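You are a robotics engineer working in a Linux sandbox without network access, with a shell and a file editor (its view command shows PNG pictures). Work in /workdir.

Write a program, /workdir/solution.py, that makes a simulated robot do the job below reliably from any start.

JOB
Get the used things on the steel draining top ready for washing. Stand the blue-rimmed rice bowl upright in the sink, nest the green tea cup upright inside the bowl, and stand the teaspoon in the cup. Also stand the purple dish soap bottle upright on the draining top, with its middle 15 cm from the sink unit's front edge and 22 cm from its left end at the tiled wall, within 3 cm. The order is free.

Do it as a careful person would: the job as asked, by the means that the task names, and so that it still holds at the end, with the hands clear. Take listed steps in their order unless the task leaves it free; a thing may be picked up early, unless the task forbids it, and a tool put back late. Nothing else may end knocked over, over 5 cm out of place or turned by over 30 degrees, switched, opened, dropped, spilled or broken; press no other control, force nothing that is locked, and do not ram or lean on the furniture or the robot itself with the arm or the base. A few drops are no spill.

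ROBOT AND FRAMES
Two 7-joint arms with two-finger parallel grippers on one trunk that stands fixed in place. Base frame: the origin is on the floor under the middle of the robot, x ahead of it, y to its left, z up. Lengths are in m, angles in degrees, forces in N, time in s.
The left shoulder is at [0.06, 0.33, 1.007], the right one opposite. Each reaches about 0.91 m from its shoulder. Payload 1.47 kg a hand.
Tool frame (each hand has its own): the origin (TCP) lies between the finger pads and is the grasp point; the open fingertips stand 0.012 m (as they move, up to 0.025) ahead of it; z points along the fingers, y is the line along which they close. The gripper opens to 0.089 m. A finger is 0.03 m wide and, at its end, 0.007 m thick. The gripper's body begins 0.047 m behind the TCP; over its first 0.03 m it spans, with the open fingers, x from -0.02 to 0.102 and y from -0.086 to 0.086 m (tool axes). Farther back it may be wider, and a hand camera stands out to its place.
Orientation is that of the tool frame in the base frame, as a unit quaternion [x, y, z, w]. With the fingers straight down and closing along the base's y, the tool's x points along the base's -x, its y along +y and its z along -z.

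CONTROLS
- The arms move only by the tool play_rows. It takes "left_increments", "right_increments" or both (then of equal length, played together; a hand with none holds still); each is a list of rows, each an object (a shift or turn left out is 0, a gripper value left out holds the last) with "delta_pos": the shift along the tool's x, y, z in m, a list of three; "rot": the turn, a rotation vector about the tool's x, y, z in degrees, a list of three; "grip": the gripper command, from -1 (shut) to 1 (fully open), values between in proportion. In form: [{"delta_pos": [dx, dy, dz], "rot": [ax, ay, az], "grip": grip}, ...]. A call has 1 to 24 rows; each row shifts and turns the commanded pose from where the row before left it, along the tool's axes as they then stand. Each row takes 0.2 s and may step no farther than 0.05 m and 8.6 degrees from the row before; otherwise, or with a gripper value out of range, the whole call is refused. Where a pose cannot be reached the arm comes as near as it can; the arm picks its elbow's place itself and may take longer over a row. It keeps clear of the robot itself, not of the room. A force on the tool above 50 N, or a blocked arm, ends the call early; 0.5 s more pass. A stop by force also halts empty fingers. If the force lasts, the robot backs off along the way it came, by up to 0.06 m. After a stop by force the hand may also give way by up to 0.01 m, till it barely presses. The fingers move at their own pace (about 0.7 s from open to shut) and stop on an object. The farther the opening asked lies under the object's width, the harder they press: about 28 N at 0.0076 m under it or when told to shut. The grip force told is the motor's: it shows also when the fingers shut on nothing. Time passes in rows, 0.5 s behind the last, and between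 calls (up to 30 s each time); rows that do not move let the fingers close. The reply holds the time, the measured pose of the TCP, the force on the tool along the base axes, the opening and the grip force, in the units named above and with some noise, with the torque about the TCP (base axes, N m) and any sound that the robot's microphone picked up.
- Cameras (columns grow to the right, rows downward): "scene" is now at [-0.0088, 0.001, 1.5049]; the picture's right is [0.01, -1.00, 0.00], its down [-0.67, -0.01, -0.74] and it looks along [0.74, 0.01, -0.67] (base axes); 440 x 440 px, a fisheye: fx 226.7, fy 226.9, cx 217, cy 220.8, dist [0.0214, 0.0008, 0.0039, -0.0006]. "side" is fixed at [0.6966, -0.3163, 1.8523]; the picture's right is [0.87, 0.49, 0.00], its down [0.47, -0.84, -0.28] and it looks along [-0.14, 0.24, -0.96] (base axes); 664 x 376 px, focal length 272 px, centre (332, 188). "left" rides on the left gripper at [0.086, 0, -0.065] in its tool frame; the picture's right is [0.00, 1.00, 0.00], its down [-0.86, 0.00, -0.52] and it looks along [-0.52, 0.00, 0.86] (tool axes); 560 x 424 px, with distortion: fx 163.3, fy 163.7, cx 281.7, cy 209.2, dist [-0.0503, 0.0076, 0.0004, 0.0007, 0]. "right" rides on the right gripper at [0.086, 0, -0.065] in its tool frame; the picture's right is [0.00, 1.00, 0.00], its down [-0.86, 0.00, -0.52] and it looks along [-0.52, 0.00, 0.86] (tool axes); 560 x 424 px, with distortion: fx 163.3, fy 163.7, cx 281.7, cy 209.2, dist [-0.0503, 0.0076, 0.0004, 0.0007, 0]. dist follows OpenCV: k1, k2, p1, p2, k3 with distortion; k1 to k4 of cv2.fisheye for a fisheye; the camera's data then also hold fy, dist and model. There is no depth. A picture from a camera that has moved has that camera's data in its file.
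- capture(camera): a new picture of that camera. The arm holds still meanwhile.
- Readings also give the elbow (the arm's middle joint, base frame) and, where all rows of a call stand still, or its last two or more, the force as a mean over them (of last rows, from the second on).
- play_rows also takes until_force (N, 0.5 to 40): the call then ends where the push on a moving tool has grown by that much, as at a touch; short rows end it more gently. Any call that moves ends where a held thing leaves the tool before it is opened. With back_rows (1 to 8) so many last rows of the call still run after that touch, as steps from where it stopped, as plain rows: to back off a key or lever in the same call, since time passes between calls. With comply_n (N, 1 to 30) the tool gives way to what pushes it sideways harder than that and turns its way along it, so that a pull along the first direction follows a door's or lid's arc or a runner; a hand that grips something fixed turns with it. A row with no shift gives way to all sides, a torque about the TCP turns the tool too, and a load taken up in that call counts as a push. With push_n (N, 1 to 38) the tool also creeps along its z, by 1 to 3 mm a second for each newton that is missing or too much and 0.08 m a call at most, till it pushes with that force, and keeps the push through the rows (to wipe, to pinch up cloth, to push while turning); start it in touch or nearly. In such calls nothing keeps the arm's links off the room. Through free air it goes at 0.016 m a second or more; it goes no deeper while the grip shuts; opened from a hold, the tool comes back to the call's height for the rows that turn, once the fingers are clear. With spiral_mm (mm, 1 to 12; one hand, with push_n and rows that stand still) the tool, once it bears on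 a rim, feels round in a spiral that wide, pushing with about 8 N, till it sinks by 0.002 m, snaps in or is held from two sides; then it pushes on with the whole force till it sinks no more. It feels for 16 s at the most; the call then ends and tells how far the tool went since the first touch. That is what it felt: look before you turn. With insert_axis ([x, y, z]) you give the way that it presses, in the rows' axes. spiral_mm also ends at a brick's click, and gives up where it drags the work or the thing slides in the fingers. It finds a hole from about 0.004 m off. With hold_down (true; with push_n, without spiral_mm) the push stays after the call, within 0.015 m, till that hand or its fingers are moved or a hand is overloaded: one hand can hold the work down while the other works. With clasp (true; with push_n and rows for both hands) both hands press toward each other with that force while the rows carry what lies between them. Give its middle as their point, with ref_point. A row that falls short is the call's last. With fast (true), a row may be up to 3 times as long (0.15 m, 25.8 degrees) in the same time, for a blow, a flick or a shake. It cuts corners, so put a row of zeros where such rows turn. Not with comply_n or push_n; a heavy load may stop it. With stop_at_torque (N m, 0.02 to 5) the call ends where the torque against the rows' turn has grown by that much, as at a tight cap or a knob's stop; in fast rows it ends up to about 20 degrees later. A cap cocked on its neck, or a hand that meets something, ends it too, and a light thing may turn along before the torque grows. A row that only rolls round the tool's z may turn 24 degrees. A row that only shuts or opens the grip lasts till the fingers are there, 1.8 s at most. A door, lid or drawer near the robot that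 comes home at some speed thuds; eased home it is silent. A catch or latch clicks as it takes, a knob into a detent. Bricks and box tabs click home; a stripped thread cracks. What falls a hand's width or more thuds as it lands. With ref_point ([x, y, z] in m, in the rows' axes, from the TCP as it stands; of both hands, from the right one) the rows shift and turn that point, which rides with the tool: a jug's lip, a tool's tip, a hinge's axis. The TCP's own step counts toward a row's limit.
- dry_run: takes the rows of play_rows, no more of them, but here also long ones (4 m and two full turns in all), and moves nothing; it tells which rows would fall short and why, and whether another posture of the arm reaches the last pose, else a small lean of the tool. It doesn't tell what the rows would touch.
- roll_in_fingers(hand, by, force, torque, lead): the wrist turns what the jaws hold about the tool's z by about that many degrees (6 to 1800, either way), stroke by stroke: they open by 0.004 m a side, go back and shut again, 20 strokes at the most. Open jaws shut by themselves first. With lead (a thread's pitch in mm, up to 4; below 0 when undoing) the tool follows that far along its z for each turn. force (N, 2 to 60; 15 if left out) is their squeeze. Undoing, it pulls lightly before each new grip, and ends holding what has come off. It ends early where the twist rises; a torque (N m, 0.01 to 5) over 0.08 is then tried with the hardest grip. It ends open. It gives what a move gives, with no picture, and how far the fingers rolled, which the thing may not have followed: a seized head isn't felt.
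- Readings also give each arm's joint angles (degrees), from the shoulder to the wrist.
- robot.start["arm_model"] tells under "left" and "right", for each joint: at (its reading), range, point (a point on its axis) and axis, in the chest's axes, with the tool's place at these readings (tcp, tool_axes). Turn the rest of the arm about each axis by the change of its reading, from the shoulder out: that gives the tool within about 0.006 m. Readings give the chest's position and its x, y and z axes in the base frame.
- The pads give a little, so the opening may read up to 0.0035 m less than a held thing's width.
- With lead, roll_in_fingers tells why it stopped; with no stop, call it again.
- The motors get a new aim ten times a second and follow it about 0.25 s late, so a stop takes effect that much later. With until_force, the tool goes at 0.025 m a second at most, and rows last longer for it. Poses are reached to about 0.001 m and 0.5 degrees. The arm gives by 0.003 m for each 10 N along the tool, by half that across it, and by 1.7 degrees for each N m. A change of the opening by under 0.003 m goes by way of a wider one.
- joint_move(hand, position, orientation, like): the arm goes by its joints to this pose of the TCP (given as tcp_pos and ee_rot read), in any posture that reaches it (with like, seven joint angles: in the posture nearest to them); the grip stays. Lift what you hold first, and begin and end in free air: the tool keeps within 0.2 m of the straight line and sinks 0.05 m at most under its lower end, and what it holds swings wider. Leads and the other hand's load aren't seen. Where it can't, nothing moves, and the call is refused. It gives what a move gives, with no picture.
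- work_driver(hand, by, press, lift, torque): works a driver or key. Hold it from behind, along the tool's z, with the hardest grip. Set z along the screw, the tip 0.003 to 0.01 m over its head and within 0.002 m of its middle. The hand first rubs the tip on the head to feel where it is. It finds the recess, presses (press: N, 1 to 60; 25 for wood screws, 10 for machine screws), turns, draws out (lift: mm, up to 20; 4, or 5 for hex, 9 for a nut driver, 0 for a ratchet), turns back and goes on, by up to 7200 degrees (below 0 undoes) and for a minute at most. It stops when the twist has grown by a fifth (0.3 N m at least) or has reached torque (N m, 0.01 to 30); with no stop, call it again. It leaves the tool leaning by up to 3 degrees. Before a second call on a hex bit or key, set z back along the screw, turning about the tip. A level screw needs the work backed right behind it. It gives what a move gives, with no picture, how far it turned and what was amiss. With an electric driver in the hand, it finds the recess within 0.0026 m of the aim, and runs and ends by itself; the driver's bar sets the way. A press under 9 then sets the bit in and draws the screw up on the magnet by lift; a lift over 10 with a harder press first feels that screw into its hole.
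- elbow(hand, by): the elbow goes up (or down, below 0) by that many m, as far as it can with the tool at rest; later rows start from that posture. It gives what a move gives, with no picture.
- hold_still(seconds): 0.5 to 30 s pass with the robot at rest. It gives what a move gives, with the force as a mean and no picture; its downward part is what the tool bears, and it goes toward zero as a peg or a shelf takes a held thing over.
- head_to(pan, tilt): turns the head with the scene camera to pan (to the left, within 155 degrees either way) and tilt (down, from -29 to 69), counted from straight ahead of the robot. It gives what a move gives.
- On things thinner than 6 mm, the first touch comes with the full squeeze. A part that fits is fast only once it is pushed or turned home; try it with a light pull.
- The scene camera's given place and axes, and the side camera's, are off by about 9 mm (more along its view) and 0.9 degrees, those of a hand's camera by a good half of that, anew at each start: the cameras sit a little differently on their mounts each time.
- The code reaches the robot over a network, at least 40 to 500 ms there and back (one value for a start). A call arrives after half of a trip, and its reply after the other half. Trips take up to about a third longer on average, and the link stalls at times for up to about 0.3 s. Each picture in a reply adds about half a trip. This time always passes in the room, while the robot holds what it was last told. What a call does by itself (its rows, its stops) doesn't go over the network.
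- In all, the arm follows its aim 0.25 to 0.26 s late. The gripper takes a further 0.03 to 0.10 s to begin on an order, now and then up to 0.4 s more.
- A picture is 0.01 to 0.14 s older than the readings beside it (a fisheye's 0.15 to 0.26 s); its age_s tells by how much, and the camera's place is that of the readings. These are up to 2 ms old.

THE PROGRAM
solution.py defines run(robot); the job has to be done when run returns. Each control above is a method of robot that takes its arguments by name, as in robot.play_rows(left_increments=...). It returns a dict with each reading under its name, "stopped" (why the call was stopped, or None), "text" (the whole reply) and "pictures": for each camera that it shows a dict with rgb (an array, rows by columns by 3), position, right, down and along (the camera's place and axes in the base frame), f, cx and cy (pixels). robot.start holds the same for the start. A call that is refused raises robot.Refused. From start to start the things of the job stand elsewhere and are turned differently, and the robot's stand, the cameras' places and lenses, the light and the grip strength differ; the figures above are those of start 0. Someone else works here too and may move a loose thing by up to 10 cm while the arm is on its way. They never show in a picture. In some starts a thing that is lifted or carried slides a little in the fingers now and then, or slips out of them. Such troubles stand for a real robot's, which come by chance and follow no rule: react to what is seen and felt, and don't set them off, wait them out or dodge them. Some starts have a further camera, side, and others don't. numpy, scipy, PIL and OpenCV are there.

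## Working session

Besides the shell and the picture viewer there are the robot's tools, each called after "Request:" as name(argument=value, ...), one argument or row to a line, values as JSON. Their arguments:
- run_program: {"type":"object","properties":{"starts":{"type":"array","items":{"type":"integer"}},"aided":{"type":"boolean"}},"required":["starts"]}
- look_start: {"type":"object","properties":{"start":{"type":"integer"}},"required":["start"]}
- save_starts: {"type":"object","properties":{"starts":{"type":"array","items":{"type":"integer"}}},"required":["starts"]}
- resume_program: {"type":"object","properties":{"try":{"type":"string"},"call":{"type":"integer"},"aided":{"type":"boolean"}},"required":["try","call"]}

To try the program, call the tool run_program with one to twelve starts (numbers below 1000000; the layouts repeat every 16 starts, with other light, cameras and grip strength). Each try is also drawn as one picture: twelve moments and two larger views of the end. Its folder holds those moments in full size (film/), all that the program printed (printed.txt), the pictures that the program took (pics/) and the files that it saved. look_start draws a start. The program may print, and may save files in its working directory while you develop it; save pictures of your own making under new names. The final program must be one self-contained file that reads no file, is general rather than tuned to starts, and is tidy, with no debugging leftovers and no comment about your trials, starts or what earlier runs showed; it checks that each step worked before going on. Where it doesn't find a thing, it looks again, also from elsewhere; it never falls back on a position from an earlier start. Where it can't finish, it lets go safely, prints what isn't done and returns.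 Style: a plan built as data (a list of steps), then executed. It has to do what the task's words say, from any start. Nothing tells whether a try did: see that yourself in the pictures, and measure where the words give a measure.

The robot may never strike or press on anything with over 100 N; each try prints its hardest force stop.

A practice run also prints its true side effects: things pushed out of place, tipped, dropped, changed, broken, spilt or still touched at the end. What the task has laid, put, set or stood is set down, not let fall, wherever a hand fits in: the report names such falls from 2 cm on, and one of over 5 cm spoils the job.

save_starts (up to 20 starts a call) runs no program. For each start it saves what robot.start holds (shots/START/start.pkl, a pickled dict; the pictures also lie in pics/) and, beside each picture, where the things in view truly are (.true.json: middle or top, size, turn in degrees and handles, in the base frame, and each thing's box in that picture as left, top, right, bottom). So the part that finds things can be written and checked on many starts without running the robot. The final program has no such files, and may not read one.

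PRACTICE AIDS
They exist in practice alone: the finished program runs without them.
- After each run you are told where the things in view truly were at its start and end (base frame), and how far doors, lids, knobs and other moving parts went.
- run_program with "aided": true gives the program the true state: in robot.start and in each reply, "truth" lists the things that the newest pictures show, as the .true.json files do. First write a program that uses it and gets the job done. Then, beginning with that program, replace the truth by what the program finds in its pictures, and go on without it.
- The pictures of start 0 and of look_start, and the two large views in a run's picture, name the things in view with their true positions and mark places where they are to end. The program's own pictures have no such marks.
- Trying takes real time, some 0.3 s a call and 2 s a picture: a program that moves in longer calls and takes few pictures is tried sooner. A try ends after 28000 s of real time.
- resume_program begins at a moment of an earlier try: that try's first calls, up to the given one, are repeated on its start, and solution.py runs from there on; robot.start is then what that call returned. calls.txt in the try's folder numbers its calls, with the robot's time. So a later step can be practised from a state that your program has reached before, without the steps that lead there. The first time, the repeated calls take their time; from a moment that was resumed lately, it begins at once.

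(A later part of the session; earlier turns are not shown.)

```bash
cd /workdir && cat src/10_geometry.py src/20_room.py src/25_things.py src/30_arm.py
```

```text
"""Stack the used bowl, cup and spoon in the sink and stand the soap on the draining top.

Lengths are in metres. Poses are 4 x 4 matrices in the base frame, often many of them stacked.
"""
import copy
import itertools
from collections import namedtuple

import cv2
import numpy as np
from scipy import ndimage
from scipy.optimize import least_squares
from scipy.spatial.transform import Rotation


class Trouble(Exception):
    """Something did not go as planned; the step may be tried again."""


class Moved(Trouble):
    """A thing is not where it was when the move was planned."""


class NoRoute(Trouble):
    """A held thing cannot be carried where it should go."""


class Blocked(Trouble):
    """A held thing has met something before it reached its place."""


class Refusal(Trouble):
    """The robot has refused a call, and nothing has moved."""


# ---------------------------------------------------------------- geometry

AHEAD, LEFT, UP = np.eye(3)


def unit(v):
    return v / np.linalg.norm(v, axis=-1, keepdims=True)


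def pose(rotation=np.eye(3), position=np.zeros(3)):
    rotation, position = np.asarray(rotation, float), np.asarray(position, float)
    out = np.zeros(np.broadcast_shapes(rotation.shape[:-2], position.shape[:-1]) + (4, 4))
    out[..., :3, :3], out[..., :3, 3], out[..., 3, 3] = rotation, position, 1.0
    return out


def shift(vector):
    return pose(position=vector)


def turn(axis, degrees):
    """Pose that turns about an axis through the origin."""
    vector = np.radians(np.asarray(degrees, float))[..., None] * axis
    return pose(Rotation.from_rotvec(vector).as_matrix())


def nudge(values):
    """Pose from a shift and a rotation vector in degrees."""
    return pose(Rotation.from_rotvec(values[..., 3:], degrees=True).as_matrix(), values[..., :3])


def inverse(frame):
    return np.linalg.inv(frame)


def carry(frame, points):
    """Points of one frame in its parent's axes; a stack of frames gives a stack of point lists."""
    origin = frame[:3, 3] if frame.ndim == 2 else frame[..., None, :3, 3]
    return np.asarray(points, float) @ np.swapaxes(frame[..., :3, :3], -1, -2) + origin


def difference(start, end):
    """Shift and rotation vector, in base axes, that lead from start to end."""
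    rotation = end[..., :3, :3] @ np.swapaxes(start[..., :3, :3], -1, -2)
    return end[..., :3, 3] - start[..., :3, 3], Rotation.from_matrix(rotation).as_rotvec()


def apart(start, end):
    """Distance and angle in degrees between poses."""
    move, spin = difference(start, end)
    return np.linalg.norm(move, axis=-1), np.degrees(np.linalg.norm(spin, axis=-1))


def blend(start, end, share):
    move, spin = difference(start, end)
    return pose(Rotation.from_rotvec(spin * share).as_matrix() @ start[..., :3, :3],
                start[..., :3, 3] + move * share)


def tilt_of(frame):
    return np.degrees(np.arccos(np.clip(frame[..., 2, 2], -1, 1)))


def heading_of(vector):
    return np.degrees(np.arctan2(vector[1], vector[0]))


def tool_attitude(heading, lean, roll=0.0):
    """Fingers down with the camera toward heading, then leant toward the camera and rolled.

    With a lean above 0 the fingers point toward the heading and the camera is on top.
    """
    return turn(UP, heading) @ turn(AHEAD, roll) @ turn(LEFT, -np.asarray(lean)) @ turn(AHEAD, 180)


def combinations(*choices):
    """Every combination of the choices, as one array per choice."""
    return np.array(list(itertools.product(*choices)), float).T


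def circle(radius, height, count=48):
    angle = np.linspace(0, 2 * np.pi, count, endpoint=False)
    return np.stack([radius * np.cos(angle), radius * np.sin(angle), np.full(count, height)], 1)


def rounded(points, half):
    """A ring of points pulled apart into a rectangle with round corners."""
    return points + np.sign(np.round(points, 9)) * [*half, 0]


def corners_of(xs, ys, zs):
    return combinations(xs, ys, zs).T


def box_distance(points, low, high):
    outside = np.maximum(np.asarray(low) - points, points - np.asarray(high))
    return np.linalg.norm(np.maximum(outside, 0), axis=-1) + np.minimum(outside.max(-1), 0)


def cylinder_distance(points, start, end, radius):
    start, end = np.asarray(start, float), np.asarray(end, float)
    offset = points - (start + end) / 2
    along = offset @ unit(end - start)
    side = np.sqrt(np.maximum((offset ** 2).sum(-1) - along ** 2, 0)) - radius
    cap = np.abs(along) - np.linalg.norm(end - start) / 2
    return np.hypot(np.maximum(side, 0), np.maximum(cap, 0)) + np.minimum(np.maximum(side, cap), 0)


def shell_distance(points, profile, half):
    """Distance from a wall, twice half thick, turned about z from a profile of radii and heights."""
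    flat = np.stack([np.hypot(points[..., 0], points[..., 1]), points[..., 2]], -1)[..., None, :] - profile[:-1]
    along = np.diff(profile, axis=0)
    share = np.clip((flat * along).sum(-1) / (along ** 2).sum(-1), 0, 1)
    return np.linalg.norm(flat - share[..., None] * along, axis=-1).min(-1) - half


# ---------------------------------------------------------------- the sink unit and its fittings
# Unit frame: origin on the floor under the middle of the front edge, x to the back, y to the left.

TOP, SINK_FLOOR = 0.80, 0.64
LEFT_END, RIGHT_END, DEPTH = 0.494, -0.5, 0.55
SINK_MIDDLE, SINK_HALF = np.array([0.245, -0.146]), np.array([0.198, 0.294])
SINK_CORNER, SINK_TAPER = 0.10, 0.035
DRAIN, DRAIN_RADIUS = np.array([0.291, -0.147, 0.635]), 0.0842
LID, LID_RADIUS = np.array([0.403, 0.418, TOP]), 0.073
FITTING_BOXES = [
    ((0.485, -0.5, 0.7), (0.6, 0.5, 0.89)),         # back ledge
    ((0.415, -0.05, 1.005), (0.6, 0.245, 1.40)),    # water heater
    ((0.385, 0.015, 1.055), (0.42, 0.085, 1.13)),   # its dial
    ((0.43, 0.09, 0.87), (0.6, 0.5, 1.04)),         # gas hose and cocks
    ((0.465, -0.23, 0.90), (0.6, 0.09, 1.07)),      # tap and water valve
    ((0.13, -0.5, 1.085), (0.21, -0.445, 1.31)),    # sponge on its hook
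    ((0.28, 0.26, 1.28), (0.6, 0.45, 1.60)),        # cloths on their rail
    ((0.07, 0.435, 1.415), (0.125, 0.5, 1.50)),     # empty hook
]
FITTING_CYLINDERS = [
    ((0.44, 0.115, 0.95), (0.385, 0.075, 1.005), 0.02),     # outlet hose
    ((0.395, 0.09, 0.997), (0.355, -0.005, 1.044), 0.022),
    ((0.36, 0.01, 1.042), (0.33, -0.115, 1.036), 0.022),
    ((0.329, -0.115, 1.04), (0.329, -0.115, 0.893), 0.033),  # its head and lever
    ((0.48, -0.175, 0.922), (0.375, -0.293, 0.91), 0.026),  # spout
    (LID, LID + 0.028 * UP, LID_RADIUS),
]
ROBOT_BOXES = [((-0.25, -0.46, 0.0), (0.2, 0.46, 0.745))]
ROBOT_CYLINDERS = [((-0.1, 0, 0.7), (-0.1, 0, 1.45), 0.1), ((-0.05, 0, 1.38), (-0.05, 0, 1.65), 0.11)]


def inside_sink(points):
    """How far points of the unit frame lie inside the sink's side walls; below 0 outside."""
    narrowing = SINK_TAPER * np.clip((TOP - points[..., 2]) / (TOP - SINK_FLOOR), 0, 1)
    corner = np.abs(points[..., :2] - SINK_MIDDLE) - SINK_HALF + SINK_CORNER
    outside = np.linalg.norm(np.maximum(corner, 0), axis=-1) + np.minimum(corner.max(-1), 0)
    return SINK_CORNER - outside - narrowing


def inside_drain(points):
    return DRAIN_RADIUS - np.linalg.norm((points - DRAIN)[..., :2], axis=-1)


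def surface_distance(points):
    """Distance of unit-frame points from the top and the sink's sides, floor and drain."""
    height = points[..., 2] - TOP
    free = np.maximum(inside_sink(points), -points[..., 0])
    beside = np.where(free > 0, np.hypot(free, np.maximum(height, 0)), np.maximum(height, free))
    dip = np.clip(0.4 * inside_drain(points), 0, 0.02)
    return np.minimum(beside, points[..., 2] - SINK_FLOOR + dip)


def fitting_distance(points):
    """Distance of unit-frame points from the walls and all that is fixed to them."""
    nearest = np.minimum(np.minimum(LEFT_END - points[..., 1], points[..., 1] - RIGHT_END), DEPTH - points[..., 0])
    for box in FITTING_BOXES:
        nearest = np.minimum(nearest, box_distance(points, *box))
    for cylinder in FITTING_CYLINDERS:
        nearest = np.minimum(nearest, cylinder_distance(points, *cylinder))
    return nearest


# ---------------------------------------------------------------- the things of the job
# A thing's frame has its origin under its middle and z up as it normally stands or lies.

FINGER_MARGIN = 0.003       # room to keep round the fingers and what they hold

# How a coloured thing shows: the points that its outline runs round, and how its colour runs from
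# inside that outline to outside it.
Look = namedtuple("Look", "hull profile")
RIM, EDGE = (-0.6, 1, -0.4), (1, 0, -1)

# The play of a thing in the fingers, by the kind of its sides: along and about the level line in the
# pads, the line across them, and the steepest line in them.
ROUND, STRAIGHT = (0.008, 0.002, 0.008, 3, 10, 6), (0.003, 0.001, 0.008, 0, 4, 3)


class Thing:
    """What a thing looks like, what room it takes, how it can rest, and where it was last seen.

    Its colour is the weights of red, green and blue that bring it out; it has a look from above and one from elsewhere.
    It is the same again when turned by its symmetry, in degrees. Once it has fallen or been fumbled it counts as
    upset, and may lie anyhow, till a hand has set it down.
    """

    def __init__(self, name, parts, balls, rests, symmetry, colour=None, looks=None, play=None, axis=UP):
        self.name, self.parts, self.rests = name, parts, np.array(rests)
        self.spins = turn(UP, np.arange(0, 360, symmetry))
        self.colour, self.looks, self.play = colour, looks, play
        self.spheres = np.array([(*centre, radius, FINGER_MARGIN) for ring, radius in balls for centre in ring])
        self.middle = (self.spheres[:, :3].min(0) + self.spheres[:, :3].max(0)) / 2
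        self.ends = self.middle + np.outer((-0.5, 0.5), axis) * np.ptp(self.spheres[:, :3] @ axis)
        self.pose, self.doubt, self.upset = None, np.inf, False

    @property
    def centre(self):
        return carry(self.pose, self.middle)

    @property
    def lies_flat(self):
        return np.ptp(carry(self.pose, self.ends)[:, 2]) < 0.02

    def look(self, in_camera):
        """How it shows at this pose in a camera's frame."""
        from_above = unit(carry(in_camera, self.ends[1])) @ in_camera[:3, 2] < -0.3
        return self.looks[0 if from_above else 1]

    def stray(self, place):
        """How far its ends would lie, at that pose, from where they were last seen."""
        return np.linalg.norm(carry(place, self.ends) - carry(self.pose, self.ends), axis=1).max()

    def rest_near(self, place):
        """The way of resting that is most like that pose."""
        return max(self.rests, key=lambda rest: rest[2, :3] @ place[2, :3])

    def distance(self, points):
        local = carry(inverse(self.pose), points)
        return np.min([measure(local, *sizes) for measure, *sizes in self.parts], axis=0)

    def lowest(self, places):
        """Height of its lowest point at each of these poses."""
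        return (carry(places, self.spheres[:, :3])[..., 2] - self.spheres[:, 3]).min(-1)

    def carried(self, in_hand):
        """Its spheres in the tool frame."""
        return np.column_stack([carry(in_hand, self.spheres[:, :3]), self.spheres[:, 3:]])


def dish(name, colour, outside, floor, lying, outline):
    """An open round dish with a coloured rim and outside, from profiles of radii and heights."""
    wall = np.vstack([(0, floor - 0.002), (outside[1][0] - 0.004, floor - 0.002), np.subtract(outside[2:], (0.002, 0))])
    balls = [(circle(radius - 0.004, max(height - 0.003, 0.005), 12), 0.004) for radius, height in outside[::2]]
    rim = Look(circle(wall[-1, 0], wall[-1, 1] - 0.0005), RIM)
    side = Look(np.vstack([circle(*ring, 24) for ring in outline]), EDGE)
    return Thing(name, [(shell_distance, wall, 0.002)], balls, [np.eye(4), lying], 1, colour, [rim, side], ROUND)


BOWL_FLOOR, CUP_FLOOR = 0.008, 0.008
BOWL_RIM, CUP_RIM = (0.0578, 0.06), (0.0328, 0.078)
BODY_HEIGHT, BOTTLE_HALF, CAP_RADIUS, SPOUT_RADIUS = 0.148, (0.029, 0.02), 0.013, 0.0055
SPOON_TIP, SCOOP_MIDDLE = np.array([0.066, 0, 0.007]), 0.0455


def rice_bowl():
    outside = [(0.023, 0.005), (0.0374, 0.018), (0.0435, 0.03), (0.051, 0.045), BOWL_RIM]
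    return dish("bowl", (-5, 0, 5), outside, BOWL_FLOOR, shift(0.061 * UP) @ turn(AHEAD, 180), outside)


def tea_cup():
    outside = [(0.0246, 0.004), (0.0268, 0.012), (0.030, 0.04), (0.0315, 0.058), CUP_RIM]
    outline = [(0.023, 0), (0.029, 0.012), (0.031, CUP_RIM[1])]
    return dish("cup", (-6, 12, -6), outside, CUP_FLOOR, shift(0.029 * UP) @ turn(AHEAD, 88), outline)


def soap_bottle():
    x, y = BOTTLE_HALF
    parts = [(box_distance, (-x, -y, 0), (x, y, 0.15)), (cylinder_distance, 0.15 * UP, 0.17 * UP, CAP_RADIUS),
             (cylinder_distance, 0.17 * UP, 0.189 * UP, SPOUT_RADIUS)]
    balls = [(corners_of((-0.022, 0.022), (-0.013, 0.013), np.linspace(0.008, 0.143, 6)), 0.007),
             (np.outer((0.011, 0.16, 0.18), UP), 0.011)]
    hull = np.vstack([rounded(circle(radius, height, 20), (0.016, 0.0074))
                      for radius, inset in ((0.0065, 0), (0.01, 0.002), (0.012, 0.007))
                      for height in (0.006 + inset, BODY_HEIGHT - inset)])
    rests = [np.eye(4), shift(y * UP) @ turn(AHEAD, 90), shift(x * UP) @ turn(LEFT, 90)]
    return Thing("bottle", parts, balls, rests, 180, (2, -4, 2), [Look(hull, EDGE)] * 2, STRAIGHT)


def teaspoon():
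    parts = [(box_distance, (-0.063, -0.005, 0), (-0.01, 0.005, 0.004)),
             (box_distance, (-0.01, -0.003, 0), (0.024, 0.003, 0.007)),
             (box_distance, (0.024, -0.013, 0), (0.066, 0.013, 0.008))]
    balls = [(np.linspace((-0.06, 0, 0.004), (0.02, 0, 0.005), 9), 0.003),
             ([(0.045, -0.009, 0.005), (0.045, 0.009, 0.005), (0.056, -0.005, 0.005), (0.056, 0.005, 0.005),
               (0.033, 0, 0.005), (0.062, 0, 0.005)], 0.003)]
    return Thing("spoon", parts, balls, [np.eye(4)], 360, axis=AHEAD)


# ---------------------------------------------------------------- model of an arm

OPEN = 0.089
# Spheres round the right arm with all joints at 0: link, centre from the shoulder, radius.
LINK_SPHERES = [
    (2, (0, 0, .10), .055), (2, (0, 0, .17), .05), (2, (.03, 0, .24), .05),
    (2, (.0525, .02, .293), .055), (2, (.0525, -.03, .293), .055),
    (3, (.0525, -.08, .293), .055), (3, (.015, -.08, .338), .055), (3, (-.025, -.075, .385), .055),
    (3, (-.025, -.035, .39), .052), (3, (-.025, 0, .395), .052), (3, (-.025, 0, .445), .05),
    (3, (-.025, 0, .49), .05), (4, (-.025, -.04, .54), .042), (4, (-.025, -.06, .585), .042),
    (4, (-.025, -.058, .6355), .05), (5, (-.025, -.02, .6355), .046), (5, (-.025, .018, .6355), .047),
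    (5, (-.065, .01, .64), .046), (5, (-.101, 0, .643), .05), (5, (-.101, 0, .685), .044),
    (5, (-.101, 0, .72), .05),
]
UPPER_ARM, WRIST_ON = slice(0, 5), slice(14, None)
LINK_MARGIN, WRIST_MARGIN, HAND_MARGIN, SELF_MARGIN = 0.018, 0.012, 0.007, 0.03     # when a move is planned
LEAST_GAP = 0.003                                                                   # when it is made
JOINT_MARGIN = np.radians(7)
ELBOW_BEND = np.radians([30, 172])
SEED_RANGE = np.radians([[-70, -45, -40, 50, -130, 0, -170], [90, 50, 100, 150, 130, 140, 170]])
EASY_POSTURE, EASY_RANGE = np.radians([[0, -5, 25, 105, 0, 80, 0], [55, 45, 55, 60, 80, 70, 200]])


def finger_pivot(opening):
    """Where a finger hinges (tool y and z) at this opening; its tip lies 0.061 farther along z."""
    side = opening / 2 + 0.026
    return side, -0.091 + np.sqrt(0.055 ** 2 - (side - 0.035) ** 2)


def fingertip_reach(opening):
    return finger_pivot(opening)[1] + 0.061


def hand_spheres(opening):
    """Rows of x, y, z, radius and margin round the gripper, in the tool frame."""
    side, depth = finger_pivot(opening)
    knuckle = np.arctan2(depth + 0.091, side - 0.035) - np.radians(22)
    pad = opening / 2
    body = [(0, .016, -.122, .043), (0, .025, -.09, .034), (0, .03, -.067, .024),
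            (0, .035 + .048 * np.cos(knuckle), -.091 + .048 * np.sin(knuckle), .012)]
    finger = [(0, side, depth, .011), (0, pad + .016, depth + .016, .013)]
    for x in (-1, 1):
        finger += [(x * .008, pad + .008, depth + .028, .009), (x * .0095, pad + .005, depth + .043, .007),
                   (x * .0115, pad + .0035, depth + .0575, .0042)]
    half = [row + (HAND_MARGIN,) for row in body] + [row + (FINGER_MARGIN,) for row in finger]
    camera = [(0, 0, -.067, .024), (.055, 0, -.10, .024), (.086, 0, -.07, .027)]
    return np.vstack([half, np.multiply(half, [1, -1, 1, 1, 1]), [row + (HAND_MARGIN,) for row in camera]])


def awkwardness(joints):
    """How far postures are from an easy one, and how near to a straight wrist."""
    return 0.12 * (((joints - EASY_POSTURE) / EASY_RANGE) ** 2).sum(-1) + 0.4 * np.exp(-(joints[..., 5] / 0.3) ** 2)


class Kinematics:
    """Forward and inverse kinematics of one arm, for many postures (radians) at once."""

    def __init__(self, model, chest, mirrored):
        self.points = carry(chest, model["point"])
        self.axes = unit(np.array(model["axis"])) @ chest[:3, :3].T
        self.tool = chest @ pose(np.transpose(model["tool_axes"]), model["tcp"])
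        self.limits = np.radians(model["range"])
        self.limits[3] = ELBOW_BEND
        straight = self.links(-np.radians([model["at"]]))[0]
        self.points = np.array([carry(link, point) for link, point in zip(straight, self.points)])
        self.axes = np.einsum("jab,jb->ja", straight[:, :3, :3], self.axes)
        self.tool = straight[6] @ self.tool
        self.sphere_links = [link for link, _, _ in LINK_SPHERES]
        centres = np.array([centre for _, centre, _ in LINK_SPHERES]) * [1, -1 if mirrored else 1, 1]
        self.sphere_centres = self.points[1] + centres @ chest[:3, :3].T
        self.sphere_sizes = np.array([(radius, LINK_MARGIN if link < 4 else WRIST_MARGIN)
                                      for link, _, radius in LINK_SPHERES])
        self.flange = np.hstack([carry(inverse(self.tool), self.sphere_centres), self.sphere_sizes])[-3:]

    def links(self, joints):
        frames, frame = [], np.eye(4)
        for axis, point, angle in zip(self.axes, self.points, joints.T):
            cross = np.cross(np.eye(3), axis)
            rotation = (np.eye(3) + np.sin(angle)[:, None, None] * cross
                        + (1 - np.cos(angle))[:, None, None] * (cross @ cross))
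            frame = frame @ pose(rotation, point - rotation @ point)
            frames.append(frame)
        return np.stack(frames, 1)

    def forward(self, joints):
        return self.links(joints)[:, 6] @ self.tool

    def approach(self, joints, targets, damping=1e-5, longest=0.6):
        """One least-motion step toward the targets, the way the arm itself follows a row."""
        links = self.links(joints)
        tools = links[:, 6] @ self.tool
        axes = np.einsum("njab,jb->nja", links[..., :3, :3], self.axes)
        points = np.einsum("njab,jb->nja", links[..., :3, :3], self.points) + links[..., :3, 3]
        rates = np.concatenate([np.cross(axes, tools[:, None, :3, 3] - points), axes], -1)
        wanted = np.concatenate(difference(tools, targets), -1)[..., None]
        step = (rates @ np.linalg.solve(np.swapaxes(rates, 1, 2) @ rates + damping * np.eye(6), wanted))[..., 0]
        return joints + step * np.minimum(1, longest / (np.abs(step).max(1, keepdims=True) + 1e-9))

    def reaches(self, joints, targets):
        distance, angle = apart(self.forward(joints), targets)
        return (distance < 0.002) & (angle < 1)

    def postures(self, targets, tries, random):
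        """Several postures for each target: the targets' indices and the joints."""
        index = np.repeat(np.arange(len(targets)), tries)
        joints = random.uniform(*SEED_RANGE, (len(index), 7))
        for damping in [1e-2] * 7 + [1e-4] * 7:
            joints = (self.approach(joints, targets[index], damping) + np.pi) % (2 * np.pi) - np.pi
        good = self.reaches(joints, targets[index]) & (self.joint_slack(joints) > 0)
        return index[good], joints[good]

    def joint_slack(self, joints):
        """Room to the joints' ends, scaled to compare with clearances."""
        room = np.minimum(joints - self.limits[:, 0], self.limits[:, 1] - joints).min(-1)
        return 0.15 * (room - JOINT_MARGIN)

    def spheres(self, joints, tool_spheres):
        """Centres (postures x spheres x 3), radii and margins of the arm and what rides on it."""
        links = self.links(joints)
        own = links[:, self.sphere_links]
        arm = np.einsum("nsab,sb->nsa", own[..., :3, :3], self.sphere_centres) + own[..., :3, 3]
        tools = links[:, 6] @ self.tool
        hand = tool_spheres[:, :3] @ np.swapaxes(tools[:, :3, :3], 1, 2) + tools[:, None, :3, 3]
        sizes = np.vstack([self.sphere_sizes, tool_spheres[:, 3:]])
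        return np.concatenate([arm, hand], 1), sizes[:, 0], sizes[:, 1]
```

```bash
cd /workdir && cat src/40_view.py src/45_finding.py
```

```text
# ---------------------------------------------------------------- pictures

CAMERA_MOUNT = shift([0.086, 0, -0.065]) @ turn(LEFT, -31.1) @ turn(UP, 90)


class View:
    """One picture, split into brightness and tint, and the place it was taken from."""

    def __init__(self, picture, arm=None):
        self.arm, self.fisheye = arm, picture.get("model") == "fisheye"
        self.focal, self.dist = picture["f"], np.array(picture["dist"], float)
        self.lens = np.array([[self.focal, 0, picture["cx"]], [0, picture["fy"], picture["cy"]], [0, 0, 1]])
        axes = np.transpose([picture["right"], picture["down"], picture["along"]])
        self.given = pose(Rotation.from_matrix(axes).as_matrix(), picture["position"])
        rgb = picture["rgb"].astype(np.float32)
        grey = rgb.mean(-1, keepdims=True)
        plain = (grey[..., 0] > 45) & (grey[..., 0] < 200)
        rgb /= np.median((rgb / (grey + 1))[plain], axis=0)
        grey = rgb.mean(-1, keepdims=True)
        self.brightness = np.log(grey[..., 0] + 15)
        self.detail = self.brightness - cv2.GaussianBlur(self.brightness, None, 3.5)
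        self.tint = cv2.GaussianBlur((rgb - grey) / (grey + 30), None, 0.5)
        self.warmth = self.tint @ np.float32([1.2, 0, -1.2])
        self.size = np.array(grey.shape[1::-1])
        self.hidden = np.zeros(grey.shape[:2], np.uint8)
        if arm:
            self.tool, self.opening = self.given @ inverse(CAMERA_MOUNT), arm.reading("opening")
            self.hide(carry(self.tool, hand_shape(self.opening)))

    @property
    def place(self):
        """The camera's pose, with what has been learnt of how it sits on its mount."""
        return self.given @ self.arm.camera_error if self.arm else self.given

    def project(self, points):
        """Pixels of base-frame points; those behind the camera fall far outside."""
        x, y, z = np.moveaxis(carry(inverse(self.place), points), -1, 0)
        k = self.dist
        if self.fisheye:
            angle = np.arctan2(np.hypot(x, y), z)
            scale = angle * np.polyval([*k[::-1], 1], angle ** 2) / (np.hypot(x, y) + 1e-9)
            x, y = x * scale, y * scale
        else:
            depth = np.maximum(z, np.hypot(x, y) / 3 + 1e-9)
            x, y = x / depth, y / depth
            square = x * x + y * y
            scale = np.polyval([k[4], k[1], k[0], 1], square) + 2 * (k[2] * y + k[3] * x)
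            x, y = x * scale + k[3] * square, y * scale + k[2] * square
        return np.stack([x, y], -1) * np.diag(self.lens)[:2] + self.lens[:2, 2]

    def hide(self, solids):
        """Leave out what convex solids, each given by its corners, cover in the picture."""
        self.hidden = self.hidden.copy()
        for corners in solids:
            if carry(inverse(self.place), corners)[:, 2].max() > 0:
                hull = cv2.convexHull(np.rint(self.project(corners)).astype(np.int32))
                cv2.fillConvexPoly(self.hidden, hull, 1)
                cv2.polylines(self.hidden, [hull], True, 1, 5)
        return self

    def sample(self, layer, pixels, outside=np.nan):
        where = np.moveaxis(pixels[..., ::-1], -1, 0)
        return ndimage.map_coordinates(layer, where, order=1, cval=outside, output=np.float32)

    def read(self, layer, points):
        """A layer's values at base-frame points; NaN where the picture does not show them."""
        pixels = self.project(points)
        return np.where(self.shows(pixels), self.sample(layer, pixels), np.nan)

    def shows(self, pixels):
        """Which pixels lie well inside the picture and are not hidden."""
        inside = ((pixels > 2) & (pixels < self.size - 3)).all(-1)
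        return inside & (self.sample(self.hidden, pixels, 1) == 0)

    def coloured(self, colour):
        """A layer that is about 1 or more where the picture has this colour, and 0 where it is grey."""
        return np.maximum(self.tint @ np.float32(colour), -0.3)


def hand_shape(opening):
    """The parts of the gripper that its camera sees, as the corners of convex solids in the tool frame."""
    side, depth = finger_pivot(opening)
    pad = opening / 2

    def joined(near, far):
        return np.vstack([corners_of((-x, x), ys, (z,)) for x, ys, z in (near, far)])

    half = np.array([joined((.016, (pad, pad + .013), depth + .03), (.016, (pad, pad + .007), depth + .061)),
                     joined((.016, (pad + .004, side + .012), depth), (.016, (pad, pad + .013), depth + .03)),
                     joined((.016, (.01, .06), -.07), (.016, (pad + .004, side + .012), depth)),
                     joined((.04, (0, .06), -.085), (.021, (0, .045), -.046))])
    return np.concatenate([half, half * [1, -1, 1]])


# ---------------------------------------------------------------- finding by edges

PITCH = 0.002           # of the grids on which a level is searched
LEAST_TINT = 0.3        # how strong a colour must be to count
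LEAST_DENSITY = 0.04    # how much of its surroundings it must fill to count as a patch
PIXEL_WEIGHT = 0.3      # of one point of an outline, whose errors are not its own alone


def best_of(score, poses):
    """The pose that scores highest, and its score."""
    scores = np.concatenate([score(poses[first:first + 2000]) for first in range(0, len(poses), 2000)])
    return poses[np.argmax(scores)], scores.max()


def around(start, steps, reach=1):
    """A grid of poses about the start: steps along and about its axes, so many to either side."""
    reach = np.broadcast_to(reach, 6) * (np.asarray(steps) > 0)
    return start @ nudge(combinations(*[np.arange(-n, n + 1) for n in reach]).T * steps)


def climb(score, start, steps, rounds=3):
    """Improve a pose in ever smaller steps; tells it and its score."""
    for k in range(3 * rounds):
        start, value = best_of(score, around(start, np.divide(steps, 2 ** (k // 3))))
    return start, value


def flattened(view, layer, corner, shape, height):
    """A layer of the picture as it lies on a level grid."""
    return view.read(layer, carry(corner, np.dstack([*np.indices(shape) * PITCH, np.full(shape, height)])))


def summits(scores, most):
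    """Rows and columns of the highest peaks."""
    cells = np.argwhere((scores == ndimage.maximum_filter(scores, 7)) & (scores > 0))
    return cells[np.argsort(-scores[tuple(cells.T)])[:most]]


def contrast(view, layer, poses, high, low, full):
    """For each pose, how much higher a layer is at some of its points than at their partners: -1 to 1."""
    gap = view.read(layer, carry(poses, high)) - view.read(layer, carry(poses, low))
    return np.nan_to_num(np.tanh(gap / full)).mean(-1)


# A fingertip's outline from its pad's front middle: both ends of an edge, and the way out across it.
FINGER_EDGES = [
    ((.015, .0075, -.036), (.015, .0074, -.019), (0, 1, 0)), ((.015, .0066, -.014), (.015, .0067, -.003), (0, 1, 0)),
    ((.014, .0055, -.0013), (.014, .002, -.0013), (0, 0, 1)), ((.011, 0, -.001), (-.013, 0, -.001), (0, -1, 0)),
    ((-.015, -.0001, -.004), (-.015, -.0003, -.034), (0, -1, 0)),
]


def camera_error(views):
    """How a hand's camera sits off its mount, from where its pictures show the dark fingertips."""
    edge = np.vstack([np.linspace(start, end, 6) for start, end, _ in FINGER_EDGES])
    out = np.repeat([way for _, _, way in FINGER_EDGES], 6, axis=0)

    def score(errors, gap):
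        total = 0
        for view in views:
            tip = edge + [0, view.opening / 2, fingertip_reach(view.opening)]
            tools = view.place @ inverse(CAMERA_MOUNT @ errors)
            grey = np.exp(view.brightness)
            outer, inner = (view.sample(grey, view.project(carry(tools, np.vstack([side, side * [1, -1, 1]]))))
                            for side in (tip + gap * out, tip - gap * out))
            total += np.nan_to_num(np.tanh((outer - inner) / 40)).mean(-1)
        return total / len(views)

    rough, _ = best_of(lambda errors: score(errors, 0.002), around(np.eye(4), [0.002] * 3 + [0] * 3, 8))
    return climb(lambda errors: score(errors, 0.0008), rough, [0.0008] * 3 + [0, 0, 0.4])[0]


def unit_score(views, poses, gap):
    """How well the pictures show the warm-tinted sink and sealing strips, the dark drain and the front edge there."""
    inner, outer = (rounded(circle(0.111 + side, TOP, 40), (0.0956, 0.189)) + [*SINK_MIDDLE, 0] for side in (-gap, gap))
    strips = corners_of(np.linspace(0.03, 0.3, 8), (LEFT_END + 0.001, RIGHT_END + 0.001), [TOP])
    beside = strips - np.sign(strips) * (0.005 + gap) * LEFT
    floor, drain = (circle(DRAIN_RADIUS + side, 0, 20) + DRAIN for side in (gap, -gap))
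    edge, before = (corners_of([side], np.linspace(-0.45, 0.45, 24), [TOP]) for side in (gap, -gap))
    features = [(0.35, "warmth", inner, outer, 0.06), (0.15, "warmth", strips, beside, 0.08),
                (0.25, "brightness", floor, drain, 0.5), (0.25, "brightness", edge, before, 0.4)]
    return sum(weight * contrast(view, getattr(view, layer), poses, *feature)
               for weight, layer, *feature in features for view in views) / len(views)


def find_unit(views, near=None):
    """The sink unit's pose and how sure that is."""
    if near is None:
        grid = around(shift(0.35 * AHEAD), [0.02, 0.02, 0, 0, 0, 3], [11, 6, 0, 0, 0, 3])
        near, _ = best_of(lambda poses: unit_score(views, poses, 0.016), grid)
    grid = around(near, [0.005, 0.005, 0, 0, 0, 1], [6, 5, 0, 0, 0, 3])
    near, _ = best_of(lambda poses: unit_score(views, poses, 0.007), grid)
    return climb(lambda poses: unit_score(views, poses, 0.005), near, [0.002, 0.002, 0, 0, 0, 0.4], 2)


def spoon_outline():
    """Points round the spoon and their outward normals, in five parts: sides of handle and scoop, and ends."""
    def scoop(angle):
        return np.column_stack([SCOOP_MIDDLE + 0.021 * np.cos(angle), 0.014 * np.sin(angle), 0.0075 + 0 * angle,
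                                unit(np.column_stack([2 * np.cos(angle), 3 * np.sin(angle), 0 * angle]))])

    handle = np.linspace((-0.06, 0.005, 0.0014, *LEFT), (0.017, 0.0024, 0.0056, *LEFT), 12)
    end = np.linspace((-0.0635, -0.003, 0.001, *-AHEAD), (-0.0635, 0.003, 0.001, *-AHEAD), 4)
    sides = [part * np.tile([1, side, 1], 2)
             for part in (handle, scoop(np.linspace(0.7, 2.55, 12))) for side in (1, -1)]
    return np.hsplit(np.vstack(sides + [scoop(np.linspace(-0.55, 0.55, 8)), end]), 2)


SPOON_EDGE, SPOON_OUT = spoon_outline()
FACE_DOWN = shift(0.008 * UP) @ np.diag([1, 0.85, -1, 1])     # what becomes of that outline when it lies so


def edge_agreement(view, layer, points, outward, along):
    """How clearly a layer falls outward across an edge at these points: -1 to 1, NaN where hidden."""
    pixels = view.project(points)
    tangent = unit(view.project(points + 0.001 * along) - pixels + 1e-9)
    normal = tangent[..., ::-1] * [1, -1]
    normal *= np.sign(((view.project(points + 0.001 * outward) - pixels) * normal).sum(-1, keepdims=True))
    gap = 0.8 + 0.0007 * view.focal / np.linalg.norm(points - view.place[:3, 3], axis=-1, keepdims=True)
    fall, drift = (view.sample(layer, pixels - gap * way) - view.sample(layer, pixels + gap * way)
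                   for way in (normal, tangent))
    clearness = np.maximum(fall ** 2 - drift ** 2, 0) / (fall ** 2 + drift ** 2 + 0.05 ** 2)
    return np.where(view.shows(pixels), np.sign(fall) * clearness, np.nan)


def spoon_edges(view, poses):
    """For each pose and point of the spoon's outline, how clear an edge the picture shows there: 0 to 1."""
    outward = SPOON_OUT @ np.swapaxes(poses[:, :3, :3], 1, 2)
    along = np.cross(poses[:, None, :3, 2], outward)
    agreement = edge_agreement(view, view.detail, carry(poses, SPOON_EDGE), outward, along)
    return np.maximum(agreement, -0.5 * agreement)


def mean_shown(values, least):
    """The mean of what is not hidden; with fewer than the least number of values, the missing count as 0."""
    return np.nansum(values, -1) / np.maximum(np.isfinite(values).sum(-1), least)


def spoon_score(view, poses):
    """For each pose, how well the picture shows every part of the spoon there: 0 to 1."""
    parts = mean_shown(spoon_edges(view, poses).reshape(len(poses), 5, -1), 8)
    return np.maximum(parts, 0.02).prod(-1) ** 0.2


def spoon_in_fingers(view, start):
    """The held spoon's pose, which may have slid or swung from the start, and how well the picture shows it."""
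    pads = view.tool @ shift((fingertip_reach(view.opening) - 0.004) * UP)

    def score(frames):
        distance, angle = apart(pads, frames)
        return mean_shown(spoon_edges(view, frames @ inverse(pads) @ start), 30) - 5 * distance - angle / 150

    rough, _ = best_of(score, around(pads, [0.002, 0.0015, 0.002, 0, 2, 0], [6, 1, 4, 0, 14, 0]))
    found, value = climb(score, rough, [0.001, 0.001, 0.001, 1, 1, 1], 2)
    return found @ inverse(pads) @ start, value


def standing_spoon(view, cup):
    """The spoon's likeliest pose leaning in the cup, by its pale handle, and how well the picture shows that."""
    turned, out, aside, width = combinations(range(0, 360, 3), np.arange(-4, 3) * 0.004, (-0.008, 0, 0.008), (1, 0.5))
    tips = np.column_stack([out, aside, 0 * out + CUP_FLOOR])
    down = unit(tips - [CUP_RIM[0] - 0.005, 0, CUP_RIM[1]])
    side = unit(np.cross(UP, down))
    poses = cup @ turn(UP, turned) @ pose(np.stack([down, side, np.cross(down, side)], -1), tips) @ shift(-SPOON_TIP)
    handle = carry(poses, SPOON_EDGE[:9] * [1, 0, 1])
    along = poses[:, None, :3, 0]
    across = np.cross(along, unit(handle - view.place[:3, 3]))
    paleness = view.brightness - 7 * np.linalg.norm(view.tint, axis=-1)
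    sides = [edge_agreement(view, paleness, handle + way * width[:, None, None] * SPOON_EDGE[:9, 1:2], way, along)
             for way in (unit(across), -unit(across))]
    scores = np.nan_to_num(np.minimum(*sides)).mean(-1) * (np.linalg.norm(across[:, 4], axis=-1) > 0.25)
    return poses[np.argmax(scores)], scores.max()


def lying_spoons(view, corner, free):
    """Likely poses of the spoon lying on a level: free marks the cells of a grid where it may."""
    flat = flattened(view, view.detail, corner, free.shape, 0.005)
    slope = np.nan_to_num(np.gradient(flat, axis=0) + 1j * np.gradient(flat, axis=1))
    slope /= np.hypot(np.abs(slope), 0.03)
    layers = np.float32([slope.real, slope.imag, (slope ** 2).real, (slope ** 2).imag])
    half, yaws, scores = int(0.07 / PITCH), np.arange(0, 360, 6), []
    for frame in turn(UP, yaws):
        rows, columns = np.rint(carry(frame, SPOON_EDGE)[:, :2] / PITCH).astype(int).T + half
        out = carry(frame, SPOON_OUT) @ [1, 1j, 0]
        kernels = np.zeros((4, 2 * half + 1, 2 * half + 1), np.float32)
        kernels[:, rows, columns] = -out.real / 2, -out.imag / 2, (out ** 2).real, (out ** 2).imag
        scores.append(sum(cv2.filter2D(layer, -1, kernel) for layer, kernel in zip(layers, kernels)) * free)
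    yaw = yaws[np.argmax(scores, axis=0)]
    return [corner @ shift([row * PITCH, column * PITCH, 0]) @ turn(UP, yaw[row, column])
            for row, column in summits(np.max(scores, axis=0), 8)]


# ---------------------------------------------------------------- finding by colour

def silhouette(points):
    """Corner rays of the cone from the origin round the points, and the outward normal before each."""
    rays = unit(points)
    middle = unit(rays.mean(0))
    right = unit(np.cross(middle, [0.3, 0.9, 0.1]))
    flat = rays @ np.transpose([right, np.cross(middle, right)]) / np.maximum(rays @ middle, 0.02)[:, None]
    corners = rays[cv2.convexHull(flat.astype(np.float32), returnPoints=False)[:, 0]]
    normals = unit(np.cross(corners, np.roll(corners, 1, 0)) + 1e-15)
    return corners, normals * -np.sign(normals @ middle)[:, None]


def outline_matches(view, thing, place, reach):
    """Rays to the thing's real outline within reach (pixels) of where it would run there, and the share so met."""
    in_camera = inverse(view.place) @ place
    look = thing.look(in_camera)
    hull = carry(in_camera, look.hull)
    corners, normals = silhouette(hull)
    before = np.roll(corners, 1, 0)
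    lengths = np.linalg.norm(corners - before, axis=1)
    marks = np.linspace(0, lengths.sum(), 80, endpoint=False)
    side = np.searchsorted(np.cumsum(lengths), marks, side="right")
    share = (np.cumsum(lengths)[side] - marks) / lengths[side]
    rays = unit(corners[side] + (before - corners)[side] * share[:, None])
    millimetre = 0.001 * view.focal / np.linalg.norm(hull.mean(0))
    gap, reach = int(4 + 3 * millimetre), int(2 * (reach + 0.7 * millimetre))
    steps = np.arange(-reach - 2 * gap, reach + 2 * gap + 1)
    probes = rays[:, None] + normals[side, None] * steps[:, None] / (2 * view.focal)
    values = view.read(view.coloured(thing.colour), carry(view.place, probes))
    values = ndimage.convolve1d(values, np.hanning(gap // 2 * 2 + 1) / (gap // 2), axis=1)
    response = sum(weight * np.roll(values, k * gap, 1) for k, weight in zip((1, 0, -1), look.profile))
    peaks = (response > np.maximum(np.roll(response, 1, 1), np.roll(response, -1, 1))) & (response > LEAST_TINT)
    merit = np.where(peaks & (np.abs(steps) <= reach), response * (1 - 0.4 * np.abs(steps) / reach), 0)
    met = np.flatnonzero(merit.max(1) > 0)
    shown = np.isfinite(response[:, len(steps) // 2]).sum()
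    return unit(probes[met, merit.argmax(1)[met]]), min(len(met) / max(shown, 32), 1)


def fit_outline(views, thing, start, freedom, pivot=None, gates=(12, 5, 2.5)):
    """Fit the thing to its coloured outline in the views; tells its pose and the share of the outline that matches.

    freedom is how far it may well lie off along and about the axes of pivot (the base's, at its middle).
    """
    pivot = shift(carry(start, thing.middle)) if pivot is None else pivot
    spread = np.diag(freedom)[np.asarray(freedom) > 0]
    values, in_pivot = np.zeros(len(spread)), inverse(pivot) @ start

    def placed(values):
        return pivot @ nudge(values @ spread) @ in_pivot

    def sighting(view, gate):
        to_camera = inverse(view.place)
        rays = outline_matches(view, thing, placed(values), gate)[0]
        return rays * view.focal * PIXEL_WEIGHT, to_camera, thing.look(to_camera @ placed(values)).hull

    def misfit(values, sightings):
        return np.concatenate([(rays @ silhouette(carry(to_camera @ placed(values), hull))[1].T).max(1)
                               for rays, to_camera, hull in sightings] + [values])

    for gate in gates:
        sightings = [sighting(view, gate) for view in views]
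        if sum(len(rays) for rays, _, _ in sightings) < 12:
            return start, 0.0
        values = least_squares(misfit, values + 1e-3, args=[sightings], loss="soft_l1", f_scale=gate / 20,
                               diff_step=1e-3, max_nfev=10).x
    return placed(values), np.mean([outline_matches(view, thing, placed(values), 1)[1] for view in views])


def fit_any_attitude(views, thing, middle, random):
    """The thing's pose about that point, lying in any way, and the share of its outline that matches."""
    starts = pose(Rotation.random(48, random).as_matrix(), random.normal(middle, 0.012, (48, 3))) @ shift(-thing.middle)
    rough = [fit_outline(views, thing, start, [0.04] * 3 + [40] * 3, gates=(36, 18, 9, 5)) for start in starts]
    fine = [fit_outline(views, thing, start, [0.01] * 3 + [20] * 3, gates=(5, 2.5))
            for start, _ in sorted(rough, key=lambda fit: -fit[1])[:12]]
    return max(fine, key=lambda fit: fit[1])


def coloured_in_fingers(view, thing, start):
    """The held thing's pose, which may have slid down or swung from the start, and how well the picture shows it."""
    across = view.tool[:3, 1]
    level = unit(np.cross(across, UP))
    pads, fits = pose(np.transpose([level, across, np.cross(level, across)]), view.tool[:3, 3]), []
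    for slide, swing in itertools.product((0, 0.012, 0.024, 0.036), (0, -15, 15)):
        guess = pads @ shift(-slide * UP) @ turn(LEFT, swing) @ inverse(pads) @ start
        found, match = fit_outline([view], thing, guess, thing.play, pads)
        fits.append((found, match - 4 * slide - np.arccos(min(found[:3, 2] @ start[:3, 2], 1))))
        if fits[-1][1] > 0.85:
            break
    return max(fits, key=lambda fit: fit[1])


def standing_dishes(view, dish, corner, free):
    """Likely poses of the dish upright on a level: free marks the cells of a grid where it may stand."""
    radius, _, height = dish.looks[0].hull[0]
    flat = np.tanh(np.nan_to_num(flattened(view, view.coloured(dish.colour), corner, free.shape, height)))
    half = int(radius / PITCH) + 5
    off_rim = np.hypot(*(np.indices((2 * half + 1,) * 2) - half)) - radius / PITCH
    kernel = (1 - (off_rim / 1.5) ** 2) * np.exp(-(off_rim / 1.5) ** 2 / 2)
    scores = cv2.filter2D(flat, -1, kernel) * free
    return [corner @ shift([row * PITCH, column * PITCH, 0]) for row, column in summits(scores, 2)]


def patches(view, thing, corner, free):
    """Where over a level the thing's middle would be, by patches of its colour, and how dense each patch is."""
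    height = 0.75 * thing.middle[2]
    flat = flattened(view, view.coloured(thing.colour), corner, free.shape, height) > 2 * LEAST_TINT
    density = cv2.GaussianBlur(np.float32(flat), None, 0.035 / PITCH) * free
    return [(carry(corner, [row * PITCH, column * PITCH, height]), density[row, column])
            for row, column in summits(density, 2) if density[row, column] > LEAST_DENSITY]


def cap_foremost(views, bottle):
    """The bottle's pose or that end for end, whichever has its cap where the pictures show one."""
    poses = np.array([bottle, bottle @ shift(BODY_HEIGHT * UP) @ turn(AHEAD, 180)])
    heights = np.linspace(0.153, 0.186, 12)
    cap, along = carry(poses, np.outer(heights, UP)), poses[:, None, :3, 2]
    radii = np.where(heights < 0.17, CAP_RADIUS, SPOUT_RADIUS)[:, None]
    edges = np.hstack([edge_agreement(view, view.detail, cap + way * radii, way, along) for view in views
                       for across in [unit(np.cross(along, cap - view.place[:3, 3]))] for way in (across, -across)])
    return poses[np.argmax(np.nan_to_num(np.maximum(edges, -0.5 * edges), nan=0.15).mean(-1))]
```

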